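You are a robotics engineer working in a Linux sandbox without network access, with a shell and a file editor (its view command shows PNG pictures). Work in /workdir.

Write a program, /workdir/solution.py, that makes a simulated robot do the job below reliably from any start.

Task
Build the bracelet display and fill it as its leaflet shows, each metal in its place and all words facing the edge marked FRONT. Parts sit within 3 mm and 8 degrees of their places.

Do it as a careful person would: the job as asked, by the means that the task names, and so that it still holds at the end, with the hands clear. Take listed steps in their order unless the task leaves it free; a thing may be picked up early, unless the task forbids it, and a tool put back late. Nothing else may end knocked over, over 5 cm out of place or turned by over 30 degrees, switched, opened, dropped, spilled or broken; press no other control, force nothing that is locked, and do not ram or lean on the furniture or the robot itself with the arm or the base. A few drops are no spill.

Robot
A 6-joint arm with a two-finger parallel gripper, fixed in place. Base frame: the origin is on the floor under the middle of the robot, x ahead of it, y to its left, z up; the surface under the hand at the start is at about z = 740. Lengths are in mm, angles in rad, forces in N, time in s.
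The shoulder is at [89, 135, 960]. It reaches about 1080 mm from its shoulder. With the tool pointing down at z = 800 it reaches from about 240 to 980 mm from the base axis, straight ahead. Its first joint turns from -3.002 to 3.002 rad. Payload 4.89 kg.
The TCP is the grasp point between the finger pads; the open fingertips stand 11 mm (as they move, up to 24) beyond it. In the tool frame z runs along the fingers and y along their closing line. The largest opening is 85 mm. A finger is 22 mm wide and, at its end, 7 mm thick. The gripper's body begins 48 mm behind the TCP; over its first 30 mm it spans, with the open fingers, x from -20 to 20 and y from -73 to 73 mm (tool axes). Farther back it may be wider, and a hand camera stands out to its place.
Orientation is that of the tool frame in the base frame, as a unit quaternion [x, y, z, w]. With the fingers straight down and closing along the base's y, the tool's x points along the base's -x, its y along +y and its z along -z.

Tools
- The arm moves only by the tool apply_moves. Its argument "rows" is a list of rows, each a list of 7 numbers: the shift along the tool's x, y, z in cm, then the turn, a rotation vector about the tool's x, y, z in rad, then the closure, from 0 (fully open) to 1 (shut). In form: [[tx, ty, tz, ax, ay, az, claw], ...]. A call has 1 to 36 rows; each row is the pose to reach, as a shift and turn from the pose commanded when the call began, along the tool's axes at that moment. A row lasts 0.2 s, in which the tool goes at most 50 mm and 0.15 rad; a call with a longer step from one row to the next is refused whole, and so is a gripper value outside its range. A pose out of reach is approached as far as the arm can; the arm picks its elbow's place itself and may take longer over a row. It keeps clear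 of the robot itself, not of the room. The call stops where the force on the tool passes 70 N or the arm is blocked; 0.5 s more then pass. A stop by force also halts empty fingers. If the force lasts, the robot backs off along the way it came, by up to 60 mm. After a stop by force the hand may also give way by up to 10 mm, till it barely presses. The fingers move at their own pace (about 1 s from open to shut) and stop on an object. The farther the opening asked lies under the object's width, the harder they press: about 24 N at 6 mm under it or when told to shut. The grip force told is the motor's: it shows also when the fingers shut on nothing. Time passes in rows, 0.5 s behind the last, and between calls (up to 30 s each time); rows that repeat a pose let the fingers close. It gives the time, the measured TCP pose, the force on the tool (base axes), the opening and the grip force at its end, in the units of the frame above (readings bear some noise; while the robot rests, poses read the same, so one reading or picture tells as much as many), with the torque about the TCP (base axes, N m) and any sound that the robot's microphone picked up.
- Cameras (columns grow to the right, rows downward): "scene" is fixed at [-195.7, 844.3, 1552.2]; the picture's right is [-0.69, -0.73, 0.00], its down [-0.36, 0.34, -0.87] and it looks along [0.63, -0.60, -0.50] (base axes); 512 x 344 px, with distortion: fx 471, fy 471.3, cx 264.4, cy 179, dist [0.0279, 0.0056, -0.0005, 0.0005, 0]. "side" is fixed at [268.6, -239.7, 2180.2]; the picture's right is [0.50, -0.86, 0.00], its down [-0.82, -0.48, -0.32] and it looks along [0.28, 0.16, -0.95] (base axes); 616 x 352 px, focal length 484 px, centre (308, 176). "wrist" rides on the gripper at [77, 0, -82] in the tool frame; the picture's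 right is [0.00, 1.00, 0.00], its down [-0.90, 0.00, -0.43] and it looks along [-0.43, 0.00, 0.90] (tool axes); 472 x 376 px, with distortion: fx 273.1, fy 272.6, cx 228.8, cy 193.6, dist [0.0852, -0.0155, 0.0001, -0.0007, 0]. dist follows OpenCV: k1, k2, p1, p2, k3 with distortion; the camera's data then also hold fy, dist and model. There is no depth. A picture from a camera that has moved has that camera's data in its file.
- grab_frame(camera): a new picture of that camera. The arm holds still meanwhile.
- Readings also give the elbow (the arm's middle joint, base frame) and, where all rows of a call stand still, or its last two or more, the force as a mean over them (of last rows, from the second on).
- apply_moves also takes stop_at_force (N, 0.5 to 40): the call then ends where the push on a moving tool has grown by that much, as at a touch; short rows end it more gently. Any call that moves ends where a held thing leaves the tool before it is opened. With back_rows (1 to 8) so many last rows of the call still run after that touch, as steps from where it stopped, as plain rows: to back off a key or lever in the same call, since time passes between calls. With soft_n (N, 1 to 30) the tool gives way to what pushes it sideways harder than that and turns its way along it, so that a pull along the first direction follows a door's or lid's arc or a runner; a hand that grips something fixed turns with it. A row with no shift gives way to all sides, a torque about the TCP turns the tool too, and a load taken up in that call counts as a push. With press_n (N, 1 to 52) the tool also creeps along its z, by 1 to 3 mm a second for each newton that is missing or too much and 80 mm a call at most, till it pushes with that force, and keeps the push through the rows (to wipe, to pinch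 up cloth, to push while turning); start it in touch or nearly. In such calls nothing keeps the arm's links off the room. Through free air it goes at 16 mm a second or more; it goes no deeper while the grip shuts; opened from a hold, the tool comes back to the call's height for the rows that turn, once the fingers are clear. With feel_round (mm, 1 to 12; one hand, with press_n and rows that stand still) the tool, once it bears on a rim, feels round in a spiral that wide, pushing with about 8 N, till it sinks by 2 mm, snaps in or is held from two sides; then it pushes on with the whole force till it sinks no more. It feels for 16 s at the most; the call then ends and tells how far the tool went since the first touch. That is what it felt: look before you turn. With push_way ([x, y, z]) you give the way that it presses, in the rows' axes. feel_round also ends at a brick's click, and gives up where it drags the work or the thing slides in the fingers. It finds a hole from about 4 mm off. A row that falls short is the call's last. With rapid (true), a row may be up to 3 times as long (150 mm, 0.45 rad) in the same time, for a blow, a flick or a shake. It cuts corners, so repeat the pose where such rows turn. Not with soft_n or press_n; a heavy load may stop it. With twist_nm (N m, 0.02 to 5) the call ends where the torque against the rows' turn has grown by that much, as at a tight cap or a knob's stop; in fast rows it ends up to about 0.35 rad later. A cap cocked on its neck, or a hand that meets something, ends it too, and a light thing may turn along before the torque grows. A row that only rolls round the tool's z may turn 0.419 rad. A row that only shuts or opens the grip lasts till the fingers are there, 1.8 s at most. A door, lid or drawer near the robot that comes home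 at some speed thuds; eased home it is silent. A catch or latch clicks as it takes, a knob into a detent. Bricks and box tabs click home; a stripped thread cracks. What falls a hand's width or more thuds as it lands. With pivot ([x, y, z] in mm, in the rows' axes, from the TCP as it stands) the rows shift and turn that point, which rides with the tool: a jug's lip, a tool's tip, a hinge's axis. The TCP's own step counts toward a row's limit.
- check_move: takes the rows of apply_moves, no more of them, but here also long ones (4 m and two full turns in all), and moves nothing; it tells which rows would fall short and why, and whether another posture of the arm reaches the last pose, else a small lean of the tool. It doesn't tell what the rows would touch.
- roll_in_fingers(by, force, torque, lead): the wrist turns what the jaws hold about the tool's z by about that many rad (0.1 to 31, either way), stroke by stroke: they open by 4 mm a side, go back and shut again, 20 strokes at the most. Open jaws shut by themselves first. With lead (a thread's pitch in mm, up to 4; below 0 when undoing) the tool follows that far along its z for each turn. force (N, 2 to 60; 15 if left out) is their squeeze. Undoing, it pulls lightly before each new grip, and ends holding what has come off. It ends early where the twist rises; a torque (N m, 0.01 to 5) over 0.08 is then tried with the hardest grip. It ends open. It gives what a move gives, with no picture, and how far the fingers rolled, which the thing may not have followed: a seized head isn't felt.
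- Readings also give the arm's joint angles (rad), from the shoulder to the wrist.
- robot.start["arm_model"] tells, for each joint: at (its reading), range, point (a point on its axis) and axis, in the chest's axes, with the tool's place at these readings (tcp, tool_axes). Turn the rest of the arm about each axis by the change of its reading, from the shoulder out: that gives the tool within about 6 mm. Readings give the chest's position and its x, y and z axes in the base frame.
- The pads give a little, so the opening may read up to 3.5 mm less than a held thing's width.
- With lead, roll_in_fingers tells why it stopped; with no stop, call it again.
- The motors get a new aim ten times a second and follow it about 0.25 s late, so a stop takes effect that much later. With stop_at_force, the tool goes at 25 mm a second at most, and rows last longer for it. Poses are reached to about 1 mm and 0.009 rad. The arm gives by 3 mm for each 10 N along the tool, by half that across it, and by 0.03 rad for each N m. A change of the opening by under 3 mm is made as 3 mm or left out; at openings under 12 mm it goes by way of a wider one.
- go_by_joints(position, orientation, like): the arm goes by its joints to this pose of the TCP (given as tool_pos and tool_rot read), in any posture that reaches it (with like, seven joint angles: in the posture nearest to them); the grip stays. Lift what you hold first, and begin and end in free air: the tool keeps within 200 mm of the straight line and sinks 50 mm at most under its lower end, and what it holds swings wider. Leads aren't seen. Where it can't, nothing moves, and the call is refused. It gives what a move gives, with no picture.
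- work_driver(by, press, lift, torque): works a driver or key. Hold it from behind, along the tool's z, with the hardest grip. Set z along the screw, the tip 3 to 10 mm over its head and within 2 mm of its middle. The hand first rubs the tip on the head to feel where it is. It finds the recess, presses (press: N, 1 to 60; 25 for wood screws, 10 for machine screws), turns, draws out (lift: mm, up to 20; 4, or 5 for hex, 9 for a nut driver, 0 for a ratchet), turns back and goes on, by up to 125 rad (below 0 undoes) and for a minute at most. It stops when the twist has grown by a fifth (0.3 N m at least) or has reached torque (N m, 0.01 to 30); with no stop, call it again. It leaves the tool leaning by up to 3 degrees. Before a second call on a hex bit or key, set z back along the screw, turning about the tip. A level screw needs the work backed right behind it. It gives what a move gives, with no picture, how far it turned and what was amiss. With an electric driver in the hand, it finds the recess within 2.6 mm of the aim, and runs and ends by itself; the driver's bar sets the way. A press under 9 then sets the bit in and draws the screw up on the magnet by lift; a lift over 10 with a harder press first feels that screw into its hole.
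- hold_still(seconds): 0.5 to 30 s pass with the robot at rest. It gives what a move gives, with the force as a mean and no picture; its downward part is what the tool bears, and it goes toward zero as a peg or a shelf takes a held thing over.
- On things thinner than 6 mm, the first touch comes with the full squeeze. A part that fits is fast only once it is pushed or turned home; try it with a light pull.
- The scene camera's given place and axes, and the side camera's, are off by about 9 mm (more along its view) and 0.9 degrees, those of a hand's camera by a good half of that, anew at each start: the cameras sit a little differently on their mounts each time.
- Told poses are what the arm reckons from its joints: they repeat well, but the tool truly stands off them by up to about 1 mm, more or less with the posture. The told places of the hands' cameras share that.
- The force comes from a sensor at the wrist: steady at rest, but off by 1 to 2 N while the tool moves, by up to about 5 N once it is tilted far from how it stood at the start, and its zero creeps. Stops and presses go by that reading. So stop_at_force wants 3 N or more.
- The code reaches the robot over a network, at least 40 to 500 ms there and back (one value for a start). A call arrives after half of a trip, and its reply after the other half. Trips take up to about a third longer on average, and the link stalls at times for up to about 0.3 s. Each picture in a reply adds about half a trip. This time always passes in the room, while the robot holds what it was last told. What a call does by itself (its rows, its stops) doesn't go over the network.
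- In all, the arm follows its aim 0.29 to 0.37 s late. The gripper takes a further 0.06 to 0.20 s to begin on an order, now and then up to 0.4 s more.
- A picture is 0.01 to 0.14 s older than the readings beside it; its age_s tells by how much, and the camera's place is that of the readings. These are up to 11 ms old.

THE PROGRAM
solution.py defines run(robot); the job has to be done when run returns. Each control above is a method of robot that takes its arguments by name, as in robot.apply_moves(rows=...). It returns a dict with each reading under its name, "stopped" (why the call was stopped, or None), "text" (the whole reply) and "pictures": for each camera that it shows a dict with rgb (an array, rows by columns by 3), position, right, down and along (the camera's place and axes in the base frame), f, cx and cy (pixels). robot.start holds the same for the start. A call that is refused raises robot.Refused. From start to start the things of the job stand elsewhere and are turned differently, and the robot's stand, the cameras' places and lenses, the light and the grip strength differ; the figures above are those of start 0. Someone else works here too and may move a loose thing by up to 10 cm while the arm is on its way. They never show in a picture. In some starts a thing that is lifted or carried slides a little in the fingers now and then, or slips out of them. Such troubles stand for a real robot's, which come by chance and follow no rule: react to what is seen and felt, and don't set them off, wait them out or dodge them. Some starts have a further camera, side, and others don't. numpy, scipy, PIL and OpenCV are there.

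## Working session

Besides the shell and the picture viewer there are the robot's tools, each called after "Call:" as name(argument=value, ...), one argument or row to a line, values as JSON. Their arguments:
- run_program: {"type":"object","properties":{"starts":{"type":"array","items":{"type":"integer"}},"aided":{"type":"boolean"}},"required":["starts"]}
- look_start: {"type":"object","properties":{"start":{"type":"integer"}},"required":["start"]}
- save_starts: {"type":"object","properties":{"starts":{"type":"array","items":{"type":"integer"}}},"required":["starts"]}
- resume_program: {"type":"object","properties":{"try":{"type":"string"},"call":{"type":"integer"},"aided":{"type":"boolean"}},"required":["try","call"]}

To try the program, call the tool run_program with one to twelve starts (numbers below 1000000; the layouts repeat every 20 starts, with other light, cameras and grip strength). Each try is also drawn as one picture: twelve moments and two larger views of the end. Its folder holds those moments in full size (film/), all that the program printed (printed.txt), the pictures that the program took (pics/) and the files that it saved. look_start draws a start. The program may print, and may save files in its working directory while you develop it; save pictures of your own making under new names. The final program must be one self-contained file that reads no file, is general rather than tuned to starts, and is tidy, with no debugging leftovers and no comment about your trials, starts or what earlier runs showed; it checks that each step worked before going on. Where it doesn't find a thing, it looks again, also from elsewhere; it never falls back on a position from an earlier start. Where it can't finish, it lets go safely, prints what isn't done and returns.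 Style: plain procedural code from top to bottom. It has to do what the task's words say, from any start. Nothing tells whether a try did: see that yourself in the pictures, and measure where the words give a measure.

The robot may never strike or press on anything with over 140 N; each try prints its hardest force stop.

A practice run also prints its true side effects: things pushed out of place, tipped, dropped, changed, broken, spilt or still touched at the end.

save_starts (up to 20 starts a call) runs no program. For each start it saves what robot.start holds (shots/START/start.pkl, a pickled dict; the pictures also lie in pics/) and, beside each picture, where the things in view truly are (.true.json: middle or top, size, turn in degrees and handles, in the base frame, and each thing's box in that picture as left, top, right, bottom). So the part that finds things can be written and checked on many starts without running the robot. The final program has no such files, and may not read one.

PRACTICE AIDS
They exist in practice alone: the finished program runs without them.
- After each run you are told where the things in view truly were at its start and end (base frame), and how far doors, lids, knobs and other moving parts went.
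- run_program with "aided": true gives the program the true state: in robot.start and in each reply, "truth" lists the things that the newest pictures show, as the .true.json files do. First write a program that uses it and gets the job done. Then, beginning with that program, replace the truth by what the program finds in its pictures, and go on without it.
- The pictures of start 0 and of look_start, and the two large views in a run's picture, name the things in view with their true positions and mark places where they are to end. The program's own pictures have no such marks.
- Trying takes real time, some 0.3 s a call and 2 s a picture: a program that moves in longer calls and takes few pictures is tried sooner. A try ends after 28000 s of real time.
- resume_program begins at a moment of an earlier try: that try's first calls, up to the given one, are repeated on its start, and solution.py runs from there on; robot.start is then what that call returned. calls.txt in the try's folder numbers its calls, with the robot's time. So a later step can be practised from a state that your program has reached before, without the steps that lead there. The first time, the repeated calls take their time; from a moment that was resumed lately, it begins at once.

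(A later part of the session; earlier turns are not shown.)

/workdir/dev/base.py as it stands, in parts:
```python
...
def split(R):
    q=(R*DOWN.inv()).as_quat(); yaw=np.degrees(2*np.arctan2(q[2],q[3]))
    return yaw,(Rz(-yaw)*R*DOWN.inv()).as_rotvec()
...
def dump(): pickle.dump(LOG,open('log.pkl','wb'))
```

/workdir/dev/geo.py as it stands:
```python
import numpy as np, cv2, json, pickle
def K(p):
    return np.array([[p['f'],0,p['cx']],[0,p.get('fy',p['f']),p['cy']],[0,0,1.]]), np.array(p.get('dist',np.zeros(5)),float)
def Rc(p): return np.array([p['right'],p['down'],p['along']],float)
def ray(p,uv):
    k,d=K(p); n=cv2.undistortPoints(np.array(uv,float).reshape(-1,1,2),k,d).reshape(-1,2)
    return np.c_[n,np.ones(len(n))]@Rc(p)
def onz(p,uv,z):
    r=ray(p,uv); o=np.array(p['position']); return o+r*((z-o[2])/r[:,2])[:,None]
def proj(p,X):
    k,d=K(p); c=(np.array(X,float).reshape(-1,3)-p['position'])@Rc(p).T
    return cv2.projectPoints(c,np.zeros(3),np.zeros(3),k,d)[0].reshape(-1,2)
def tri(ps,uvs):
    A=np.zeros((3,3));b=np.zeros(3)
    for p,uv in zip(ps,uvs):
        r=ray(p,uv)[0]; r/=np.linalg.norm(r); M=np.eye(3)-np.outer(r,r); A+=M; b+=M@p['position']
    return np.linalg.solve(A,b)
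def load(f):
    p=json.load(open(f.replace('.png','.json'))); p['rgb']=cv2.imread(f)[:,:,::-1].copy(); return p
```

```bash
cd /workdir; cat > dev/s0_head.py <<'EOF'
"""Builds the bracelet display and fills it as its leaflet shows.

Lengths are in mm and angles in degrees unless a name says otherwise; poses are 4 x 4 matrices.
The display's frame is the plinth's: x to the right as seen from FRONT, y to the back, z up.
"""
import cv2
import numpy as np
from scipy.spatial.transform import Rotation

EOF
cat > dev/s1_pose.py <<'EOF'

# ---------------------------------------------------------------- poses

def pose(x=0.0, y=0.0, z=0.0, yaw=0.0, pitch=0.0, roll=0.0):
    T = np.eye(4)
    T[:3, :3] = Rotation.from_euler("ZYX", [yaw, pitch, roll], degrees=True).as_matrix()
    T[:3, 3] = x, y, z
    return T


def from_step(step):
    """The pose for a shift (mm) followed by a rotation vector (rad)."""
    T = np.eye(4)
    T[:3, :3] = Rotation.from_rotvec(step[3:]).as_matrix()
    T[:3, 3] = step[:3]
    return T


def to_step(T):
    return np.r_[T[:3, 3], Rotation.from_matrix(T[:3, :3]).as_rotvec()]


def inverse(T):
    return np.linalg.inv(T)


def transform(T, points):
    return np.asarray(points, float) @ T[:3, :3].T + T[:3, 3]


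def shifted(T, x=0.0, y=0.0, z=0.0):
    """T, moved along the base's axes."""
    return pose(x, y, z) @ T


def yaw_of(T):
    return np.degrees(np.arctan2(T[1, 0] - T[0, 1], T[0, 0] + T[1, 1]))


def tilt_of(T):
    return np.degrees(np.arccos(np.clip(T[2, 2], -1, 1)))


def levelled(T):
    return pose(*T[:3, 3], yaw_of(T))


def wrap(angle):
    return (angle + 180) % 360 - 180


def apart(A, B):
    """Distance and angle between two poses."""
    step = to_step(inverse(A) @ B)
    return np.linalg.norm(step[:3]), np.degrees(np.linalg.norm(step[3:]))

EOF
cat > dev/s2_shape.py <<'EOF'

# ---------------------------------------------------------------- shapes
# A shape is a set of points on a part's edges and a set of boxes that fill the part.
# An edge point is a row of: place, direction, the two faces' normals, the two faces' extents.

def edge(start, end, normal_a, normal_b, across_a, across_b, spacing):
    start, end = np.array(start, float), np.array(end, float)
    length = np.linalg.norm(end - start)
    count = max(2, int(round(length / spacing)))
    margin = min(1.5 / length, 0.3)
    places = start + np.linspace(margin, 1 - margin, count)[:, None] * (end - start)
    rest = np.r_[(end - start) / length, normal_a, normal_b, across_a, across_b]
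    return np.c_[places, np.tile(rest, (count, 1))]


def box_edges(low, high, spacing, without=()):
    """The edges of a box, but for those that border on a face in `without`, such as "-z"."""
    corners, axes, rows = np.array([low, high], float), np.eye(3), []
    size = corners[1] - corners[0]
    for along, a, b in ((0, 1, 2), (1, 0, 2), (2, 0, 1)):
        for i in (0, 1):
            for j in (0, 1):
                if "-+"[i] + "xyz"[a] in without or "-+"[j] + "xyz"[b] in without:
                    continue
                start = axes[along] * corners[0] + axes[a] * corners[i] + axes[b] * corners[j]
                normal_a, normal_b = axes[a] * (2 * i - 1), axes[b] * (2 * j - 1)
                rows.append(edge(start, start + axes[along] * size, normal_a, normal_b,
                                 -normal_b * size[b], -normal_a * size[a], spacing))
    return np.vstack(rows)


def hole_edges(x, y, z, half_x, half_y, depth, spacing):
    """The rim of a rectangular hole in a top face."""
    centre, rows = np.array([x, y, z], float), []
    for out, along in (([half_x, 0, 0], [0, half_y, 0]), ([0, half_y, 0], [half_x, 0, 0])):
        for side in (np.array(out, float), -np.array(out, float)):
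            normal = -side / np.linalg.norm(side)
            rows.append(edge(centre + side - along, centre + side + along, [0, 0, 1], normal,
                             -20 * normal, [0, 0, -depth], spacing))
    return np.vstack(rows)


def oval_edges(a, b, z, angles, faces):
    """Points on an oval. `faces` holds two normals and two extents as (outward, upward) pairs."""
    c, s, zero = np.cos(np.radians(angles)), np.sin(np.radians(angles)), np.zeros(len(angles))
    out = np.c_[b * c, a * s, zero] / np.hypot(b * c, a * s)[:, None]
    vectors = [out * outward + [0, 0, upward] for outward, upward in faces]
    return np.hstack([np.c_[a * c, b * s, zero + z], np.cross([0, 0, 1], out)] + vectors)


def make_shape(edges, boxes):
    return {"edges": np.vstack(edges), "boxes": np.array(boxes, float).reshape(-1, 2, 3)}

EOF
cat > dev/s3_vision.py <<'EOF'

# ---------------------------------------------------------------- pictures

def make_view(picture, tool=None, opening=None):
    """A picture with its camera; `tool` and `opening` are given for the wrist camera."""
    told = np.eye(4)
    axes = np.array([picture["right"], picture["down"], picture["along"]], float).T
    told[:3, :3] = Rotation.from_matrix(axes).as_matrix()
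    told[:3, 3] = picture["position"]
    image = cv2.GaussianBlur(np.asarray(picture["rgb"], np.float32), (0, 0), 0.6)
    return {"image": image, "told": told, "tool": tool, "opening": opening,
            "focal": np.array([picture["f"], picture.get("fy", picture["f"])], float),
            "centre": np.array([picture["cx"], picture["cy"]], float),
            "dist": np.array(picture.get("dist", np.zeros(5)), float)}


def camera_of(view):
    return view["told"] if view["tool"] is None else view["told"] @ state["mount"]


def project(view, points):
    """Pixels of points in the base frame, and whether each lies in the picture."""
    local = transform(inverse(camera_of(view)), points)
    depth = np.maximum(local[..., 2], 1.0)
    x, y = local[..., 0] / depth, local[..., 1] / depth
    k1, k2, p1, p2, k3 = view["dist"]
    r2 = np.minimum(x * x + y * y, 2.0)
    radial = 1 + r2 * (k1 + r2 * (k2 + r2 * k3))
    bent = np.stack([x * radial + 2 * p1 * x * y + p2 * (r2 + 2 * x * x),
                     y * radial + p1 * (r2 + 2 * y * y) + 2 * p2 * x * y], -1)
    pixels = bent * view["focal"] + view["centre"]
    height, width = view["image"].shape[:2]
    inside = (local[..., 2] > 20) & (pixels > 3).all(-1) & (pixels < [width - 4, height - 4]).all(-1)
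    return pixels, inside


def sample(image, pixels):
    """The image's values at an array of pixels."""
    flat = pixels.reshape(-1, 2).astype(np.float32)
    padded = np.resize(flat, (len(flat) // 1024 + 1, 1024, 2))
    values = cv2.remap(image, padded, None, cv2.INTER_LINEAR, borderMode=cv2.BORDER_REPLICATE)
    return values.reshape(-1, *image.shape[2:])[:len(flat)].reshape(pixels.shape[:-1] + image.shape[2:])


def fingertip(opening):
    """How far the fingertips stand beyond the TCP at this opening."""
    return np.sqrt(57.15 ** 2 - (opening / 2 - 5.5) ** 2) - 32.6


def gripper_boxes(opening):
    """Boxes that hold the fingers and their linkage, in the tool frame."""
    inner, tip = opening / 2, fingertip(opening)
    finger = np.array([[[-12.5, inner - 1.0, tip - 40], [12.5, inner + 9.0, tip + 1.5]],
                       [[-9.0, inner, tip - 40], [9.0, inner + 15.0, tip - 4.0]],
                       [[-15.0, inner - 1.0, tip - 62], [15.0, inner + 30.0, tip - 33.0]],
                       [[-21.0, max(inner - 22.0, 0), -80], [21.0, 75.0, tip - 46.0]]])
    other = finger.copy()
    other[:, :, 1] = -finger[:, ::-1, 1]
    return np.concatenate([finger, other])


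def hidden(eye, points, T, boxes, shrink):
    """Which points lie behind, or in, the boxes at pose T as seen from the eye."""
    back = inverse(T)
    eye = transform(back, eye)
    rays = (transform(back, points) - eye)[:, None, :] + 1e-9
    low, high = (boxes[:, 0] + shrink - eye) / rays, (boxes[:, 1] - shrink - eye) / rays
    enter, leave = np.minimum(low, high).max(-1), np.maximum(low, high).min(-1)
    return ((enter < leave) & (enter < 1) & (leave > 0)).any(1)


def blocked(view, points, others):
    """Which points the gripper or the other parts, as (shape, pose) pairs, hide in this view."""
    eye, result = camera_of(view)[:3, 3], np.zeros(len(points), bool)
    if view["tool"] is not None:
        result |= hidden(eye, points, view["tool"], gripper_boxes(view["opening"]), 0.0)
    for shape, T in others:
        if len(shape["boxes"]):
            result |= hidden(eye, points, T, shape["boxes"], 0.3)
    return result


def visible_edges(view, shape, T, others=()):
    """The shape's edge points in sight: their rows, pixels, normals in the picture and weights."""
    rows = shape["edges"]
    points = transform(T, rows[:, :3])
    pixels, inside = project(view, points)
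    to_eye = transform(inverse(T), camera_of(view)[:3, 3]) - rows[:, :3]
    facing = np.c_[(rows[:, 6:9] * to_eye).sum(1) > 0, (rows[:, 9:12] * to_eye).sum(1) > 0]
    keep = np.flatnonzero(inside & facing.any(1))
    keep = keep[~blocked(view, points[keep], [(shape, T), *others])]
    rows, pixels, facing = rows[keep], pixels[keep], facing[keep]
    along = project(view, transform(T, rows[:, :3] + rows[:, 3:6]))[0] - pixels
    scale = np.linalg.norm(along, axis=1) + 1e-9
    normals = np.c_[-along[:, 1], along[:, 0]] / scale[:, None]
    weights = np.clip(scale * np.linalg.norm(to_eye[keep], axis=1) / view["focal"][0] * 1.5, 0, 1)
    for face in (0, 1):
        far = project(view, transform(T, rows[:, :3] + rows[:, 12 + 3 * face:15 + 3 * face]))[0]
        narrow = facing[:, face] & (np.abs(((far - pixels) * normals).sum(1)) < 3)
        weights = np.where(narrow, 0.3 * weights, weights)
    return rows, pixels, normals, weights


def contrast_across(image, pixels, normals, offsets):
    """How strongly the colour changes along each normal, at these offsets from each pixel."""
    places = pixels[..., None, :] + normals[..., None, :] * offsets[:, None]
    across = normals[..., None, :]
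    along = across[..., ::-1] * [1, -1]
    ahead = sample(image, places + 0.8 * across + 0.7 * along) + sample(image, places + 0.8 * across - 0.7 * along)
    behind = sample(image, places - 0.8 * across + 0.7 * along) + sample(image, places - 0.8 * across - 0.7 * along)
    return np.linalg.norm(ahead - behind, axis=-1) / 2, (ahead + behind).mean(-1) / 4


def nearest_edges(view, pixels, normals, reach):
    """For each pixel the way along its normal to the likeliest edge, and that edge's clearness."""
    offsets = np.arange(-reach - 0.5, reach + 0.6, 0.5)
    change, level = contrast_across(view["image"], pixels, normals, offsets)
    left, middle, right = change[:, :-2], change[:, 1:-1], change[:, 2:]
    strength = middle / (level[:, 1:-1] + 30)
    clearness = strength ** 2 / (strength ** 2 + 0.08 ** 2) * ((middle >= left) & (middle > right))
    best = (clearness * strength ** 0.3 * np.exp(-(offsets[1:-1] / reach) ** 2 * 1.5)).argmax(1)
    at = np.arange(len(pixels)), best
    bend = np.minimum(left[at] - 2 * middle[at] + right[at], -1e-6)
    return offsets[1:-1][best] + np.clip(0.25 * (left[at] - right[at]) / bend, -0.5, 0.5), clearness[at]


def edge_equations(view, shape, T, others, reach):
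    """Misses in pixels with their weights, and their slopes by the part's and the camera's pose."""
    rows, pixels, normals, weights = visible_edges(view, shape, T, others)
    if not len(rows):
        return np.zeros(0), np.zeros(0), np.zeros(0), np.zeros((0, 6)), np.zeros((0, 6))
    miss, clearness = nearest_edges(view, pixels, normals, reach)
    to_camera = inverse(camera_of(view)) @ T
    local = transform(to_camera, rows[:, :3])
    slope = np.c_[normals, -(normals * local[:, :2]).sum(1) / local[:, 2]] * view["focal"][0] / local[:, 2:]
    in_part = slope @ to_camera[:3, :3]
    trust = clearness / (1 + (miss / max(0.35 * reach, 0.6)) ** 2) ** 2
    return (miss, weights, trust, np.c_[in_part, np.cross(rows[:, :3], in_part)],
            -np.c_[slope, np.cross(local, slope)])

EOF
cat > dev/dbg.py <<'EOF'
import pickle,sys,json,glob,os
import numpy as np,cv2
np.set_printoptions(precision=2,suppress=True,linewidth=170)
def overlay(G,view,items,sc=2,grip=False,miss=False,rot=True):
    im=cv2.resize(np.clip(view['image'],0,255).astype(np.uint8)[:,:,::-1],None,fx=sc,fy=sc,interpolation=cv2.INTER_CUBIC)
    for i,(sh,T) in enumerate(items):
        rows,px,n,w=G['visible_edges'](view,sh,T,[x for j,x in enumerate(items) if j!=i])
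        for p,ww in zip(px,w): cv2.circle(im,tuple(int(v) for v in np.round(((p+.5)*sc-.5)*8)),6,(0,255,0) if ww>.5 else (255,255,0),-1,cv2.LINE_AA,3)
    if grip:
        for b in G['gripper_boxes'](view['opening']):
            c=np.array([[b[i,0],b[j,1],b[k,2]] for i in (0,1) for j in (0,1) for k in (0,1)])
            p=G['project'](view,G['transform'](view['tool'],c))[0]
            cv2.polylines(im,[cv2.convexHull(np.int32((p+.5)*sc))],True,(0,0,255),1)
    return im[::-1,::-1].copy() if rot else im
def grid(ims,cols,f):
    ims=list(ims); h=max(i.shape[0] for i in ims); w=max(i.shape[1] for i in ims)
    ims=[cv2.copyMakeBorder(i,0,h-i.shape[0],0,w-i.shape[1],0) for i in ims]
    while len(ims)%cols: ims.append(np.zeros_like(ims[0]))
    cv2.imwrite(f,np.vstack([np.hstack(ims[i:i+cols]) for i in range(0,len(ims),cols)]))
def source(*names):
    G={'state':{'mount':np.eye(4)}}
    for n in names: exec(compile(open(f'/workdir/dev/{n}.py').read(),n,'exec'),G)
    return G
EOF
cat > dev/ident.py <<'EOF'
import sys; sys.path.insert(0,'/workdir/dev')
from dbg import *
import geo
G=source('s0_head','s1_pose','s2_shape','s3_vision'); globals().update({k:v for k,v in G.items() if not k.startswith('__')})
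def tool(p,q):
    T=np.eye(4); T[:3,:3]=Rotation.from_quat(q).as_matrix(); T[:3,3]=p; return T
L=pickle.load(open('/workdir/runs/005_start0/log.pkl','rb'))
V5=[make_view(e['pic'],tool(e['p'],e['q']),e['w']) for e in L]
M0=from_step(np.mean([to_step(inverse(v['tool'])@v['told']) for v in V5],0))
V4=[]
for f in sorted(glob.glob('/workdir/runs/004_start0/pics/*wrist.png'))[1:15]:
    v=make_view(geo.load(f),np.eye(4),85.); v['tool']=v['told']@inverse(M0); V4.append(v)
def generic(build,x,sig,views,reaches,cal=False,pv=0):
    """build(x)->list of (shape,T); numeric fit. pv: per-view shift sigma"""
    keys=list(sig); x=dict(x); x0=dict(x); n=len(keys)
    told0=[v['told'].copy() for v in views]; sh=np.zeros((len(views),3))
    for reach in reaches:
        N=n+6+3*len(views); A=np.zeros((N,N)); b=np.zeros(N); items=build(x); pert=[build({**x,k:x[k]+1e-3}) for k in keys]; rs=[];ws=[]
        for vi,v in enumerate(views):
            for i,(s,T) in enumerate(items):
                oth=[t for j,t in enumerate(items) if j!=i]
                s2=dict(s); s2['edges']=np.c_[s['edges'],np.arange(len(s['edges']))]
                rows,px,nn,w=visible_edges(v,s2,T,oth)
                if not len(rows): continue
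                idx=rows[:,-1].astype(int)
                miss,w,tr,Jp,Jc=edge_equations(v,s,T,oth,reach)
                J=np.zeros((len(miss),N))
                for k in range(n):
                    J[:,k]=((project(v,transform(pert[k][i][1],pert[k][i][0]['edges'][idx,:3]))[0]-px)*nn).sum(1)/1e-3
                J[:,n:n+6]=Jc; J[:,n+6+3*vi:n+9+3*vi]=Jc[:,:3]
                W=w*tr; A+=J.T@(J*W[:,None]); b+=J.T@(W*miss); rs+=list(miss); ws+=list(W)
        pr=np.r_[[1/sig[k]**2 for k in keys],(np.array([1/25]*3+[1e4]*3) if cal else [1e14]*6),[1/max(pv,1e-5)**2*10]*(3*len(views))]
        cur=np.r_[[x[k]-x0[k] for k in keys],to_step(state['mount']) if cal else np.zeros(6),sh.ravel()]
        d=np.linalg.solve(A+np.diag(pr),b-pr*cur)
        for k in range(n): x[keys[k]]+=d[k]
        if cal: state['mount']=state['mount']@from_step(d[n:n+6])
        sh+=d[n+6:].reshape(-1,3)
        for v,t,s in zip(views,told0,sh): v['told']=t@pose(*s)
    rs,ws=np.array(rs),np.array(ws); C=np.sqrt(np.diag(np.linalg.inv(A+np.diag(pr))))
    print('rms',np.sqrt((ws*rs**2).sum()/ws.sum()).round(3),'n',len(rs),ws.sum().round())
    print(', '.join(f'{k}={x[k]:.2f}({C[i]:.2f})' for i,k in enumerate(keys)))
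    if cal: print('mount',to_step(state['mount'])*[1,1,1,57.3,57.3,57.3],C[n:n+6]*[1,1,1,57.3,57.3,57.3])
    if pv: print(sh.T)
    return x
def plinth(x):
    return [(make_shape([box_edges([-x['a'],-x['b'],0],[x['a'],x['b'],18],5),hole_edges(x['sx'],x['sy'],18,x['hx'],x['hy'],12,3),hole_edges(-x['sx'],x['sy'],18,x['hx'],x['hy'],12,3)],[[[-135,-95,0],[135,95,18]]]),pose(x['x'],x['y'],x['z'],x['yaw']))]
PV=V5[6:14]+V4[:3]
x=dict(x=667,y=-17,z=740,yaw=-169,a=135,b=95,sx=115,sy=0,hx=6,hy=40)
x=generic(plinth,x,dict(x=5,y=5,yaw=3),PV,[14,12,10,8,6,5,4],cal=True)
x=generic(plinth,x,dict(x=5,y=5,yaw=3,sx=5,sy=9,hx=2,hy=9),PV,[8,8,6,6,4,3,2,2,2],cal=True)
x=generic(plinth,x,dict(x=5,y=5,z=3,yaw=3,sx=5,sy=9,hx=2,hy=9),PV,[2,2,2],cal=True)
if __name__=='__main__':
    generic(plinth,x,dict(x=5,y=5,z=3,yaw=3,sx=5,sy=9,hx=2,hy=9,a=1,b=1),PV,[2,2,2],cal=True,pv=0.5)
    grid([overlay(G,v,plinth(x),1.6,grip=True) for v in [PV[1],PV[-1],V5[15],V5[17]]],2,'/workdir/pics/a.png')
EOF
python3 dev/ident.py
```

```text
rms 0.673 n 2924 1424.0
x=666.88(0.05), y=-17.41(0.04), yaw=-169.17(0.07)
mount [ -0.46   2.81 -10.16   0.07  -0.13   0.28] [0.27 0.24 0.07 0.04 0.06 0.06]
rms 0.265 n 2932 1720.0
x=666.87(0.03), y=-17.40(0.04), yaw=-169.54(0.07), sx=112.91(0.05), sy=-0.22(0.12), hx=5.61(0.04), hy=40.78(0.11)
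mount [ 0.11  2.63 -9.37  0.08 -0.32  0.55] [0.22 0.23 0.08 0.04 0.05 0.06]
rms 0.258 n 2936 1762.0
x=666.85(0.03), y=-17.40(0.04), z=739.27(0.14), yaw=-169.75(0.08), sx=112.92(0.05), sy=-0.25(0.12), hx=5.62(0.04), hy=40.81(0.12)
mount [ 0.44  1.96 -8.87  0.03 -0.44  0.73] [0.22 0.27 0.13 0.04 0.05 0.07]
rms 0.221 n 2840 1864.0
x=666.81(0.06), y=-17.45(0.07), z=739.03(0.24), yaw=-169.76(0.12), sx=112.50(0.20), sy=-0.25(0.12), hx=5.60(0.04), hy=40.59(0.13), a=134.58(0.24), b=94.43(0.18)
mount [ 0.58  2.06 -7.46  0.1  -0.46  0.74] [0.39 0.35 0.57 0.05 0.09 0.1 ]
[[ 0.13 -0.02 -0.07  0.15 -0.07 -0.16  0.04  0.01  0.05 -0.08  0.02]
 [-0.05  0.01 -0.02  0.05 -0.14 -0.07  0.03 -0.04  0.13  0.05  0.05]
 [-0.04 -0.12 -0.06  0.09 -0.11 -0.    0.17  0.02 -0.04  0.02  0.06]]
```

View /workdir/pics/a.png

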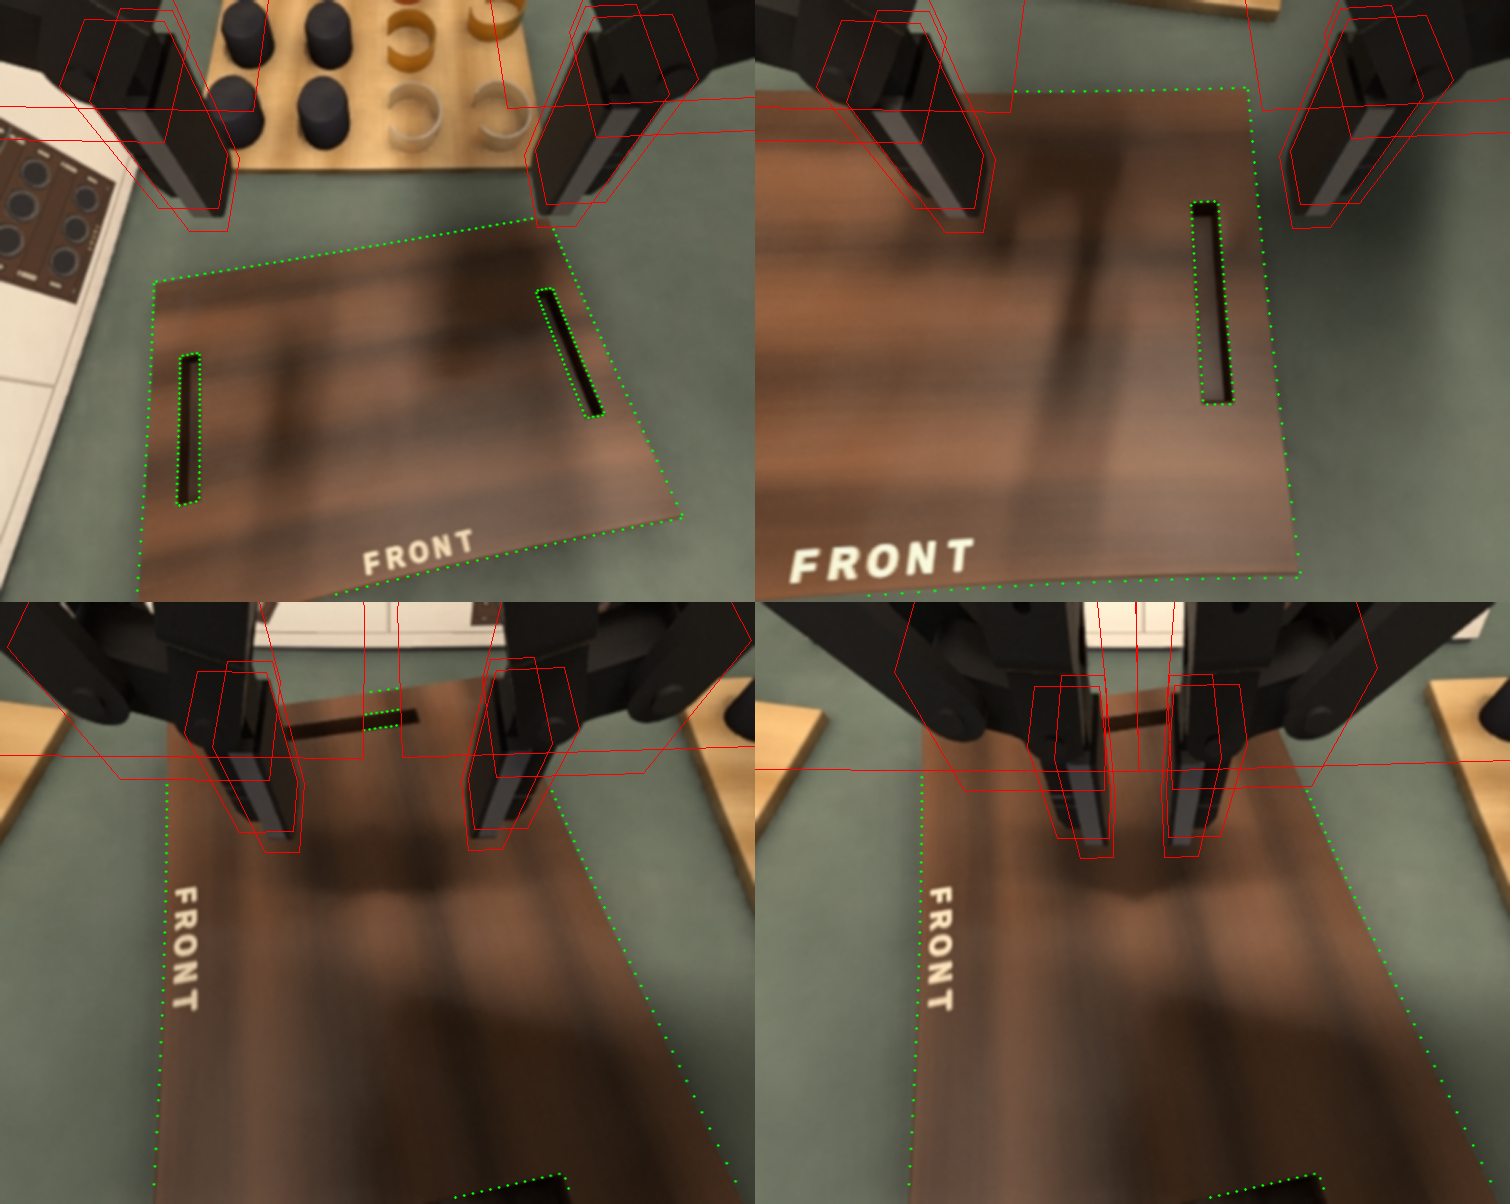

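```bash
cd /workdir; cat > dev/id2.py <<'EOF'
from ident import *
def ortho(v,T,xr,yr,s):
    X,Y=np.meshgrid(np.arange(xr[0],xr[1],1/s),np.arange(yr[1],yr[0],-1/s))
    px,_=project(v,transform(T,np.stack([X,Y,0*X],-1)))
    im=np.clip(cv2.remap(v['image'],px.astype(np.float32),None,cv2.INTER_CUBIC)*1.3,0,255).astype(np.uint8)[:,:,::-1].copy()
    for x in range(-200,200,10):
        u=int((x-xr[0])*s); cv2.line(im,(u,0),(u,8),(0,255,255)); cv2.line(im,(u,im.shape[0]-8),(u,im.shape[0]),(0,255,255))
        w=int((yr[1]-x)*s); cv2.line(im,(0,w),(8,w),(0,255,255))
        if x%20==0: cv2.putText(im,str(x),(u-10,20),0,.4,(0,255,255)); cv2.putText(im,str(x),(10,w+4),0,.4,(0,255,255))
    return im
if __name__=='__main__':
  Ts=pose(758,305,751,-8)@pose(-5,0,0,90,0,90)
  Tg=pose(647,319,748,-8)@pose(60,0,0,90,0,90)
  grid([ortho(V4[9],Ts,(-125,125),(-5,140),5),ortho(V4[4],pose(647,319,768,-98),(-10,140),(-32,75),5)[:360],ortho(V4[6],Tg,(-140,140),(-5,60),5)],1,'/workdir/pics/a.png')
EOF
cd dev; python3 id2.py >/dev/null
```

```text
(no output)
```

View /workdir/pics/a.png

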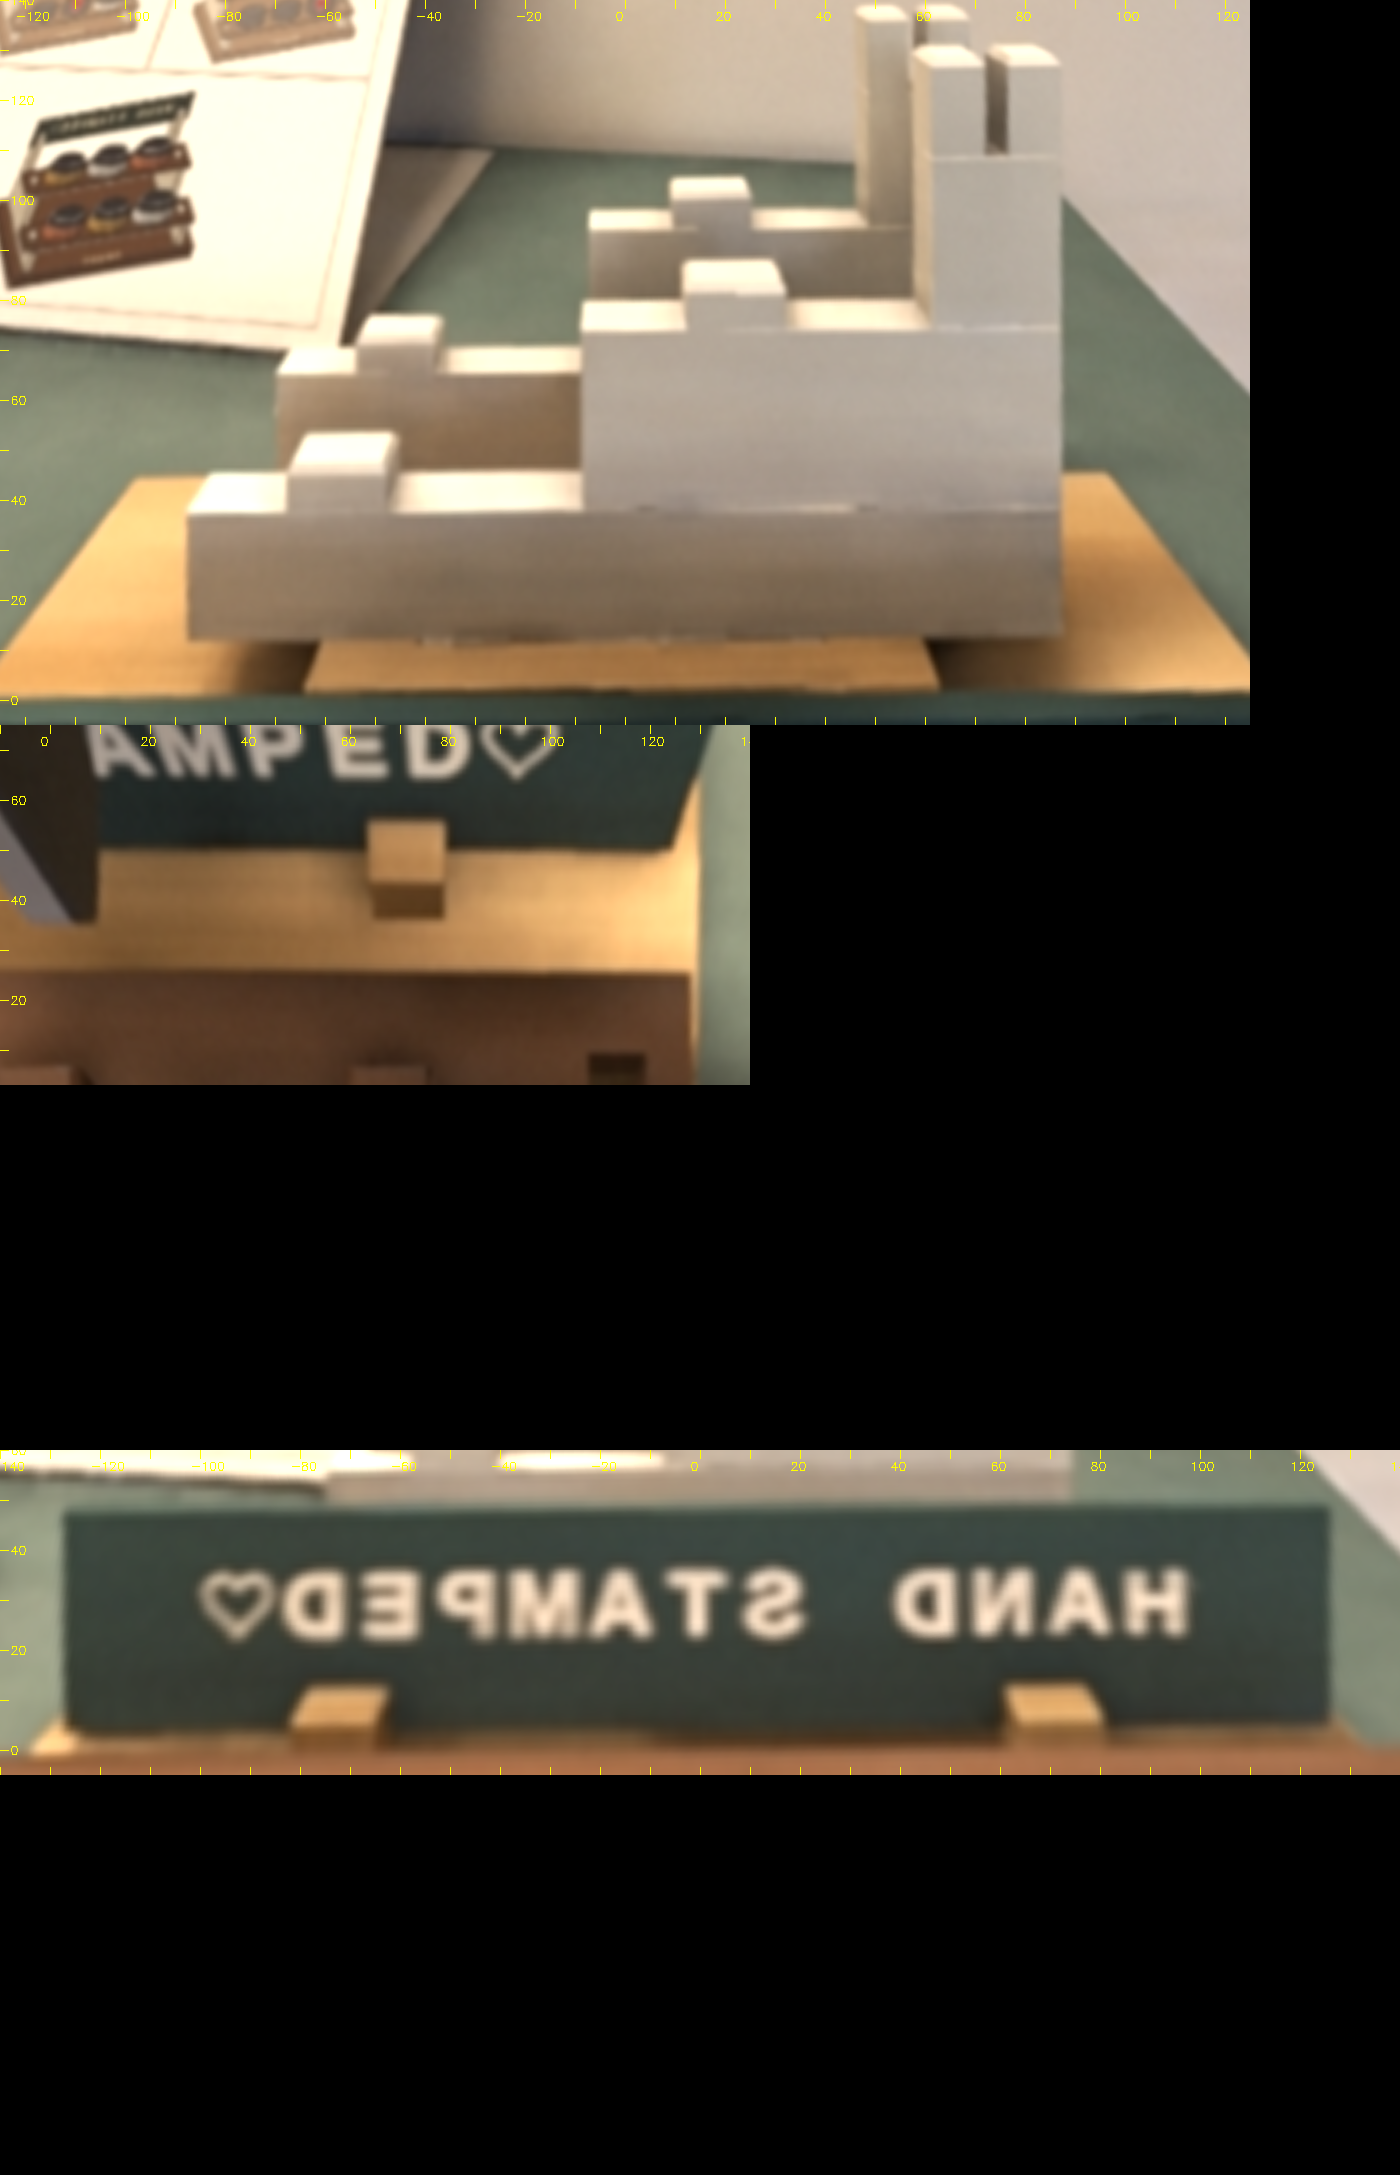

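```bash
cd /workdir; cat >> dev/s2_shape.py <<'EOF'

def plate_edges(outline, half, spacing):
    """The edges of a plate across x whose outline, as (y, z) pairs, runs anticlockwise."""
    corners = np.array([[0, y, z] for y, z in outline], float)
    ways = np.roll(corners, -1, 0) - corners
    normals = np.cross(ways, [1, 0, 0]) / np.linalg.norm(ways, axis=1)[:, None]
    across, rows = np.array([half, 0, 0]), []
    for i, corner in enumerate(corners):
        for side in (across, -across):
            rows.append(edge(corner + side, corner + side + ways[i], side / half, normals[i],
                             -12 * normals[i], -2 * side, spacing))
        if np.cross(ways[i - 1], ways[i])[0] > 0:
            rows.append(edge(corner - across, corner + across, normals[i - 1], normals[i],
                             -ways[i - 1], ways[i], spacing / 2))
    return np.vstack(rows)

EOF
cat > dev/id3.py <<'EOF'
from ident import *
def side(x):
    f,r=-87.5,87.5; l,u,t=x['l'],x['u'],x['t']
    o=[(f,0),(r,0),(r,t),(x['f2'],t),(x['f2'],x['fb']),(x['f1'],x['fb']),(x['f1'],t),(x['p'],t),(x['p'],u),(x['t2']+x['tw'],u),(x['t2']+x['tw'],u+x['th']),(x['t2']-x['tw'],u+x['th']),(x['t2']-x['tw'],u),(x['r'],u),(x['r'],l),(x['t1']+x['tw'],l),(x['t1']+x['tw'],l+x['th']),(x['t1']-x['tw'],l+x['th']),(x['t1']-x['tw'],l),(f,l)]
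    b=[[[-5,f,0],[5,r,26]],[[-5,-8,0],[5,r,62]],[[-5,62,0],[5,r,97]],[[-5,62,0],[5,72,116]],[[-5,77,0],[5,r,116]],[[-5,-67,0],[5,-48,34]],[[-5,13,0],[5,32,70]]]
    return make_shape([plate_edges(o,x['h'],3.01)],b)
def step(x):
    e=[box_edges([-x['sa'],-x['sb'],0],[x['sa'],x['sb'],x['st']],5.01)]+[hole_edges(s*x['ox'],0,x['st'],x['oa'],x['ob'],10,2.01) for s in(-1,1)]
    e+=[box_edges([k*x['px']-x['pa'],-x['pb'],x['st']],[k*x['px']+x['pa'],x['pb'],x['pt']],2.01) for k in(-1,0,1)]
    return make_shape(e,[[[-127.5,-26.5,0],[127.5,26.5,x['st']]]]+[[[k*68-7,-3,9],[k*68+7,3,16]] for k in(-1,0,1)])
def tray(x):
    T=pose(x['tx'],x['ty'],x['z'],x['tyaw'])
    sg=[[-x['ga'],-x['gb'],0],[x['ga'],x['gb'],x['gh']]]
    bd=[[-x['ba'],x['b0'],0],[x['ba'],x['b1'],8]]
    return [(step(x),T@pose(0,-x['d0'],x['sz'])),(step(x),T@pose(0,0,x['sz'])),(make_shape([box_edges(*sg,5.01)],[sg]),T@pose(x['gx'],x['gy'],8)),
      (side(x),T@pose(x['e1'],x['d1'],x['ez'],90)),(side(x),T@pose(x['e2'],x['d2'],x['ez'],90)),(make_shape([box_edges(*bd,6.01)],[bd]),T)]
def former(x):
    an=np.arange(0,360,6.); a,b,c,ch,h=x['fa'],x['fb_'],x['fc'],x['fch'],x['fh']; n=np.array([ch,c])/np.hypot(ch,c)
    return make_shape([oval_edges(a,b,0,an,[(1,0),(0,-1),(0,h),(-20,0)]),oval_edges(a,b,h-ch,an,[(1,0),n,(0,-h),(-c,ch)]),oval_edges(a-c,b-c,h,an,[(0,1),n,(-20,0),(c,-ch)])],[[[-19,-14,0],[19,14,25]],[[-25,-7,0],[25,7,24]],[[-10,-18,0],[10,18,24]]])
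def cuff(x):
    an=np.linspace(90+x['g'],450-x['g'],60); a,b,t,h=x['ca'],x['cb'],x['ct'],x['ch']
    return make_shape([oval_edges(a,b,h,an,[(0,1),(1,0),(-20,0),(0,-h)]),oval_edges(a-t,b-t,h,an,[(0,1),(-1,0),(20,0),(0,-h)])],[])
def board(x):
    bd=[[-x['qa'],-x['qb'],0],[x['qa'],x['qb'],8]]
    it=[(make_shape([box_edges(*bd,6.01)],[bd]),pose(x['qx'],x['qy'],x['z'],x['qyaw']))]
    for i in range(4): it.append((former(x),pose(x[f'fx{i}'],x[f'fy{i}'],x['z']+8,-90+x['qd'])))
    for i in range(3): it.append((cuff(x),pose(x[f'cx{i}'],x[f'cy{i}'],x['z']+8,-90+x['qd'])))
    return it
x.update(tx=647,ty=319,tyaw=-98,d0=80.7,sz=18,gx=0,gy=60,ga=127,gb=2,gh=46,e1=0,e2=0,d1=112,d2=154,ez=23,ba=130,b0=-110,b1=180,
  l=26,u=62,t=117,f1=72,f2=77,fb=97,p=61.5,t1=-57.5,t2=22.5,tw=10,th=9,r=-8.5,h=5,sa=128,sb=27,st=10,ox=113,oa=5.6,ob=10.6,px=68,pa=8,pb=4,pt=17,
  qa=135,qb=135,qx=680,qy=-325,qyaw=-90,qd=0,fa=27.5,fb_=20,fc=2,fch=3,fh=26,ca=30.5,cb=23,ct=2,ch=15,g=30)
for i,(a,b) in enumerate([(715,-235),(715,-325),(785,-235),(785,-325)]): x[f'fx{i}'],x[f'fy{i}']=a,b
for i,(a,b) in enumerate([(573,-235),(643,-235),(643,-325)]): x[f'cx{i}'],x[f'cy{i}']=a+2,b
TV=V4[3:14]; BV=V5[:6]
x=generic(tray,x,{k:3 for k in 'tx ty tyaw gy ba b0 b1'.split()},TV,[10,8,6,4,3])
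x=generic(board,x,{k:10 for k in 'qa qb qx qy'.split()},BV,[14,14,10,10,8,6,4,3])
al=lambda x:plinth(x)+tray(x)+board(x)
ks=[k for k in x if k not in('a','b','g','fh','ch','qyaw')]
x=generic(board,x,{k:2 for k in ks if k[:2] in('fx','fy','cx','cy')},BV,[6,4,3])
x=generic(al,x,{k:2 for k in ks},PV+TV+BV,[3,3,2,2,2],cal=True,pv=0.4)
pickle.dump((x,state['mount']),open('id3.pkl','wb'))
grid([overlay(G,v,al(x),1.6) for v in [TV[1],TV[5],BV[1],BV[5]]],2,'/workdir/pics/a.png')
EOF
cd dev; time python3 id3.py | tail -12 | cut -c1-2500
```

```text
qa=134.80(0.08), qb=137.01(0.12), qx=682.15(0.12), qy=-324.66(0.08)
rms 0.56 n 4378 1446.0
fx0=715.18(0.07), fy0=-234.90(0.10), fx1=714.78(0.08), fy1=-325.26(0.09), fx2=785.28(0.09), fy2=-235.26(0.13), fx3=784.94(0.12), fy3=-325.43(0.14), cx0=574.38(0.08), cy0=-234.72(0.08), cx1=644.72(0.08), cy1=-234.79(0.08), cx2=644.65(0.08), cy2=-324.90(0.08)
rms 0.29 n 29951 13420.0
x=666.80(0.05), y=-17.34(0.05), z=739.71(0.08), yaw=-169.33(0.02), sx=112.75(0.04), sy=-0.19(0.11), hx=5.60(0.04), hy=40.68(0.10), tx=646.69(0.05), ty=319.06(0.05), tyaw=-97.73(0.01), d0=80.07(0.05), sz=18.41(0.10), gx=0.03(0.17), gy=62.96(0.09), ga=126.90(0.18), gb=2.02(0.10), gh=45.89(0.12), e1=-0.43(0.07), e2=-0.42(0.08), d1=112.07(0.05), d2=154.05(0.06), ez=24.51(0.10), ba=134.63(0.06), b0=-109.90(0.11), b1=174.81(0.22), l=25.65(0.10), u=61.61(0.11), t=113.96(0.14), f1=72.29(0.14), f2=76.89(0.10), fb=96.30(0.34), p=61.60(0.08), t1=-57.72(0.10), t2=22.37(0.10), tw=9.88(0.06), th=7.72(0.10), r=-8.55(0.09), h=5.12(0.02), sa=127.84(0.07), sb=26.91(0.03), st=8.57(0.09), ox=113.01(0.06), oa=5.76(0.05), ob=10.45(0.07), px=68.01(0.07), pa=8.01(0.05), pb=3.73(0.05), pt=15.90(0.13), qa=134.59(0.08), qb=136.48(0.12), qx=682.66(0.13), qy=-324.85(0.09), qd=0.07(0.18), fa=26.83(0.05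), fb_=19.80(0.05), fc=2.38(0.05), fch=4.30(0.13), ca=30.88(0.04), cb=23.38(0.06), ct=2.15(0.04), fx0=714.82(0.07), fy0=-235.21(0.07), fx1=714.81(0.08), fy1=-325.06(0.10), fx2=784.78(0.08), fy2=-235.11(0.09), fx3=784.78(0.10), fy3=-325.25(0.12), cx0=574.75(0.08), cy0=-234.89(0.07), cx1=644.90(0.08), cy1=-234.98(0.07), cx2=644.78(0.09), cy2=-325.07(0.08)
mount [-0.25  2.66 -8.53  0.12 -0.2   0.36] [0.06 0.08 0.08 0.01 0.01 0.01]
[[ 0.1  -0.01 -0.07  0.13  0.05 -0.56  0.1   0.05  0.   -0.08 -0.07  0.03  0.27 -0.08  0.28 -0.07  0.05  0.11  0.02 -0.06 -0.03  0.13 -0.19 -0.17 -0.06  0.08 -0.14
   0.17]
 [-0.05  0.1  -0.01  0.08 -0.09 -0.23  0.13 -0.14  0.17 -0.03  0.06  0.12 -0.09 -0.09  0.1  -0.04  0.08  0.12 -0.02  0.06  0.1   0.05  0.07 -0.13 -0.06 -0.19  0.02
  -0.1 ]
 [ 0.02 -0.07 -0.01 -0.03 -0.11 -0.16  0.13 -0.18 -0.08 -0.03 -0.05  0.08  0.19  0.04  0.07  0.02  0.03 -0.05 -0.06  0.01 -0.08 -0.05  0.1   0.21  0.01 -0.02  0.07
  -0.02]]
real	0m24.768s
user	0m35.172s
sys	0m0.296s
```

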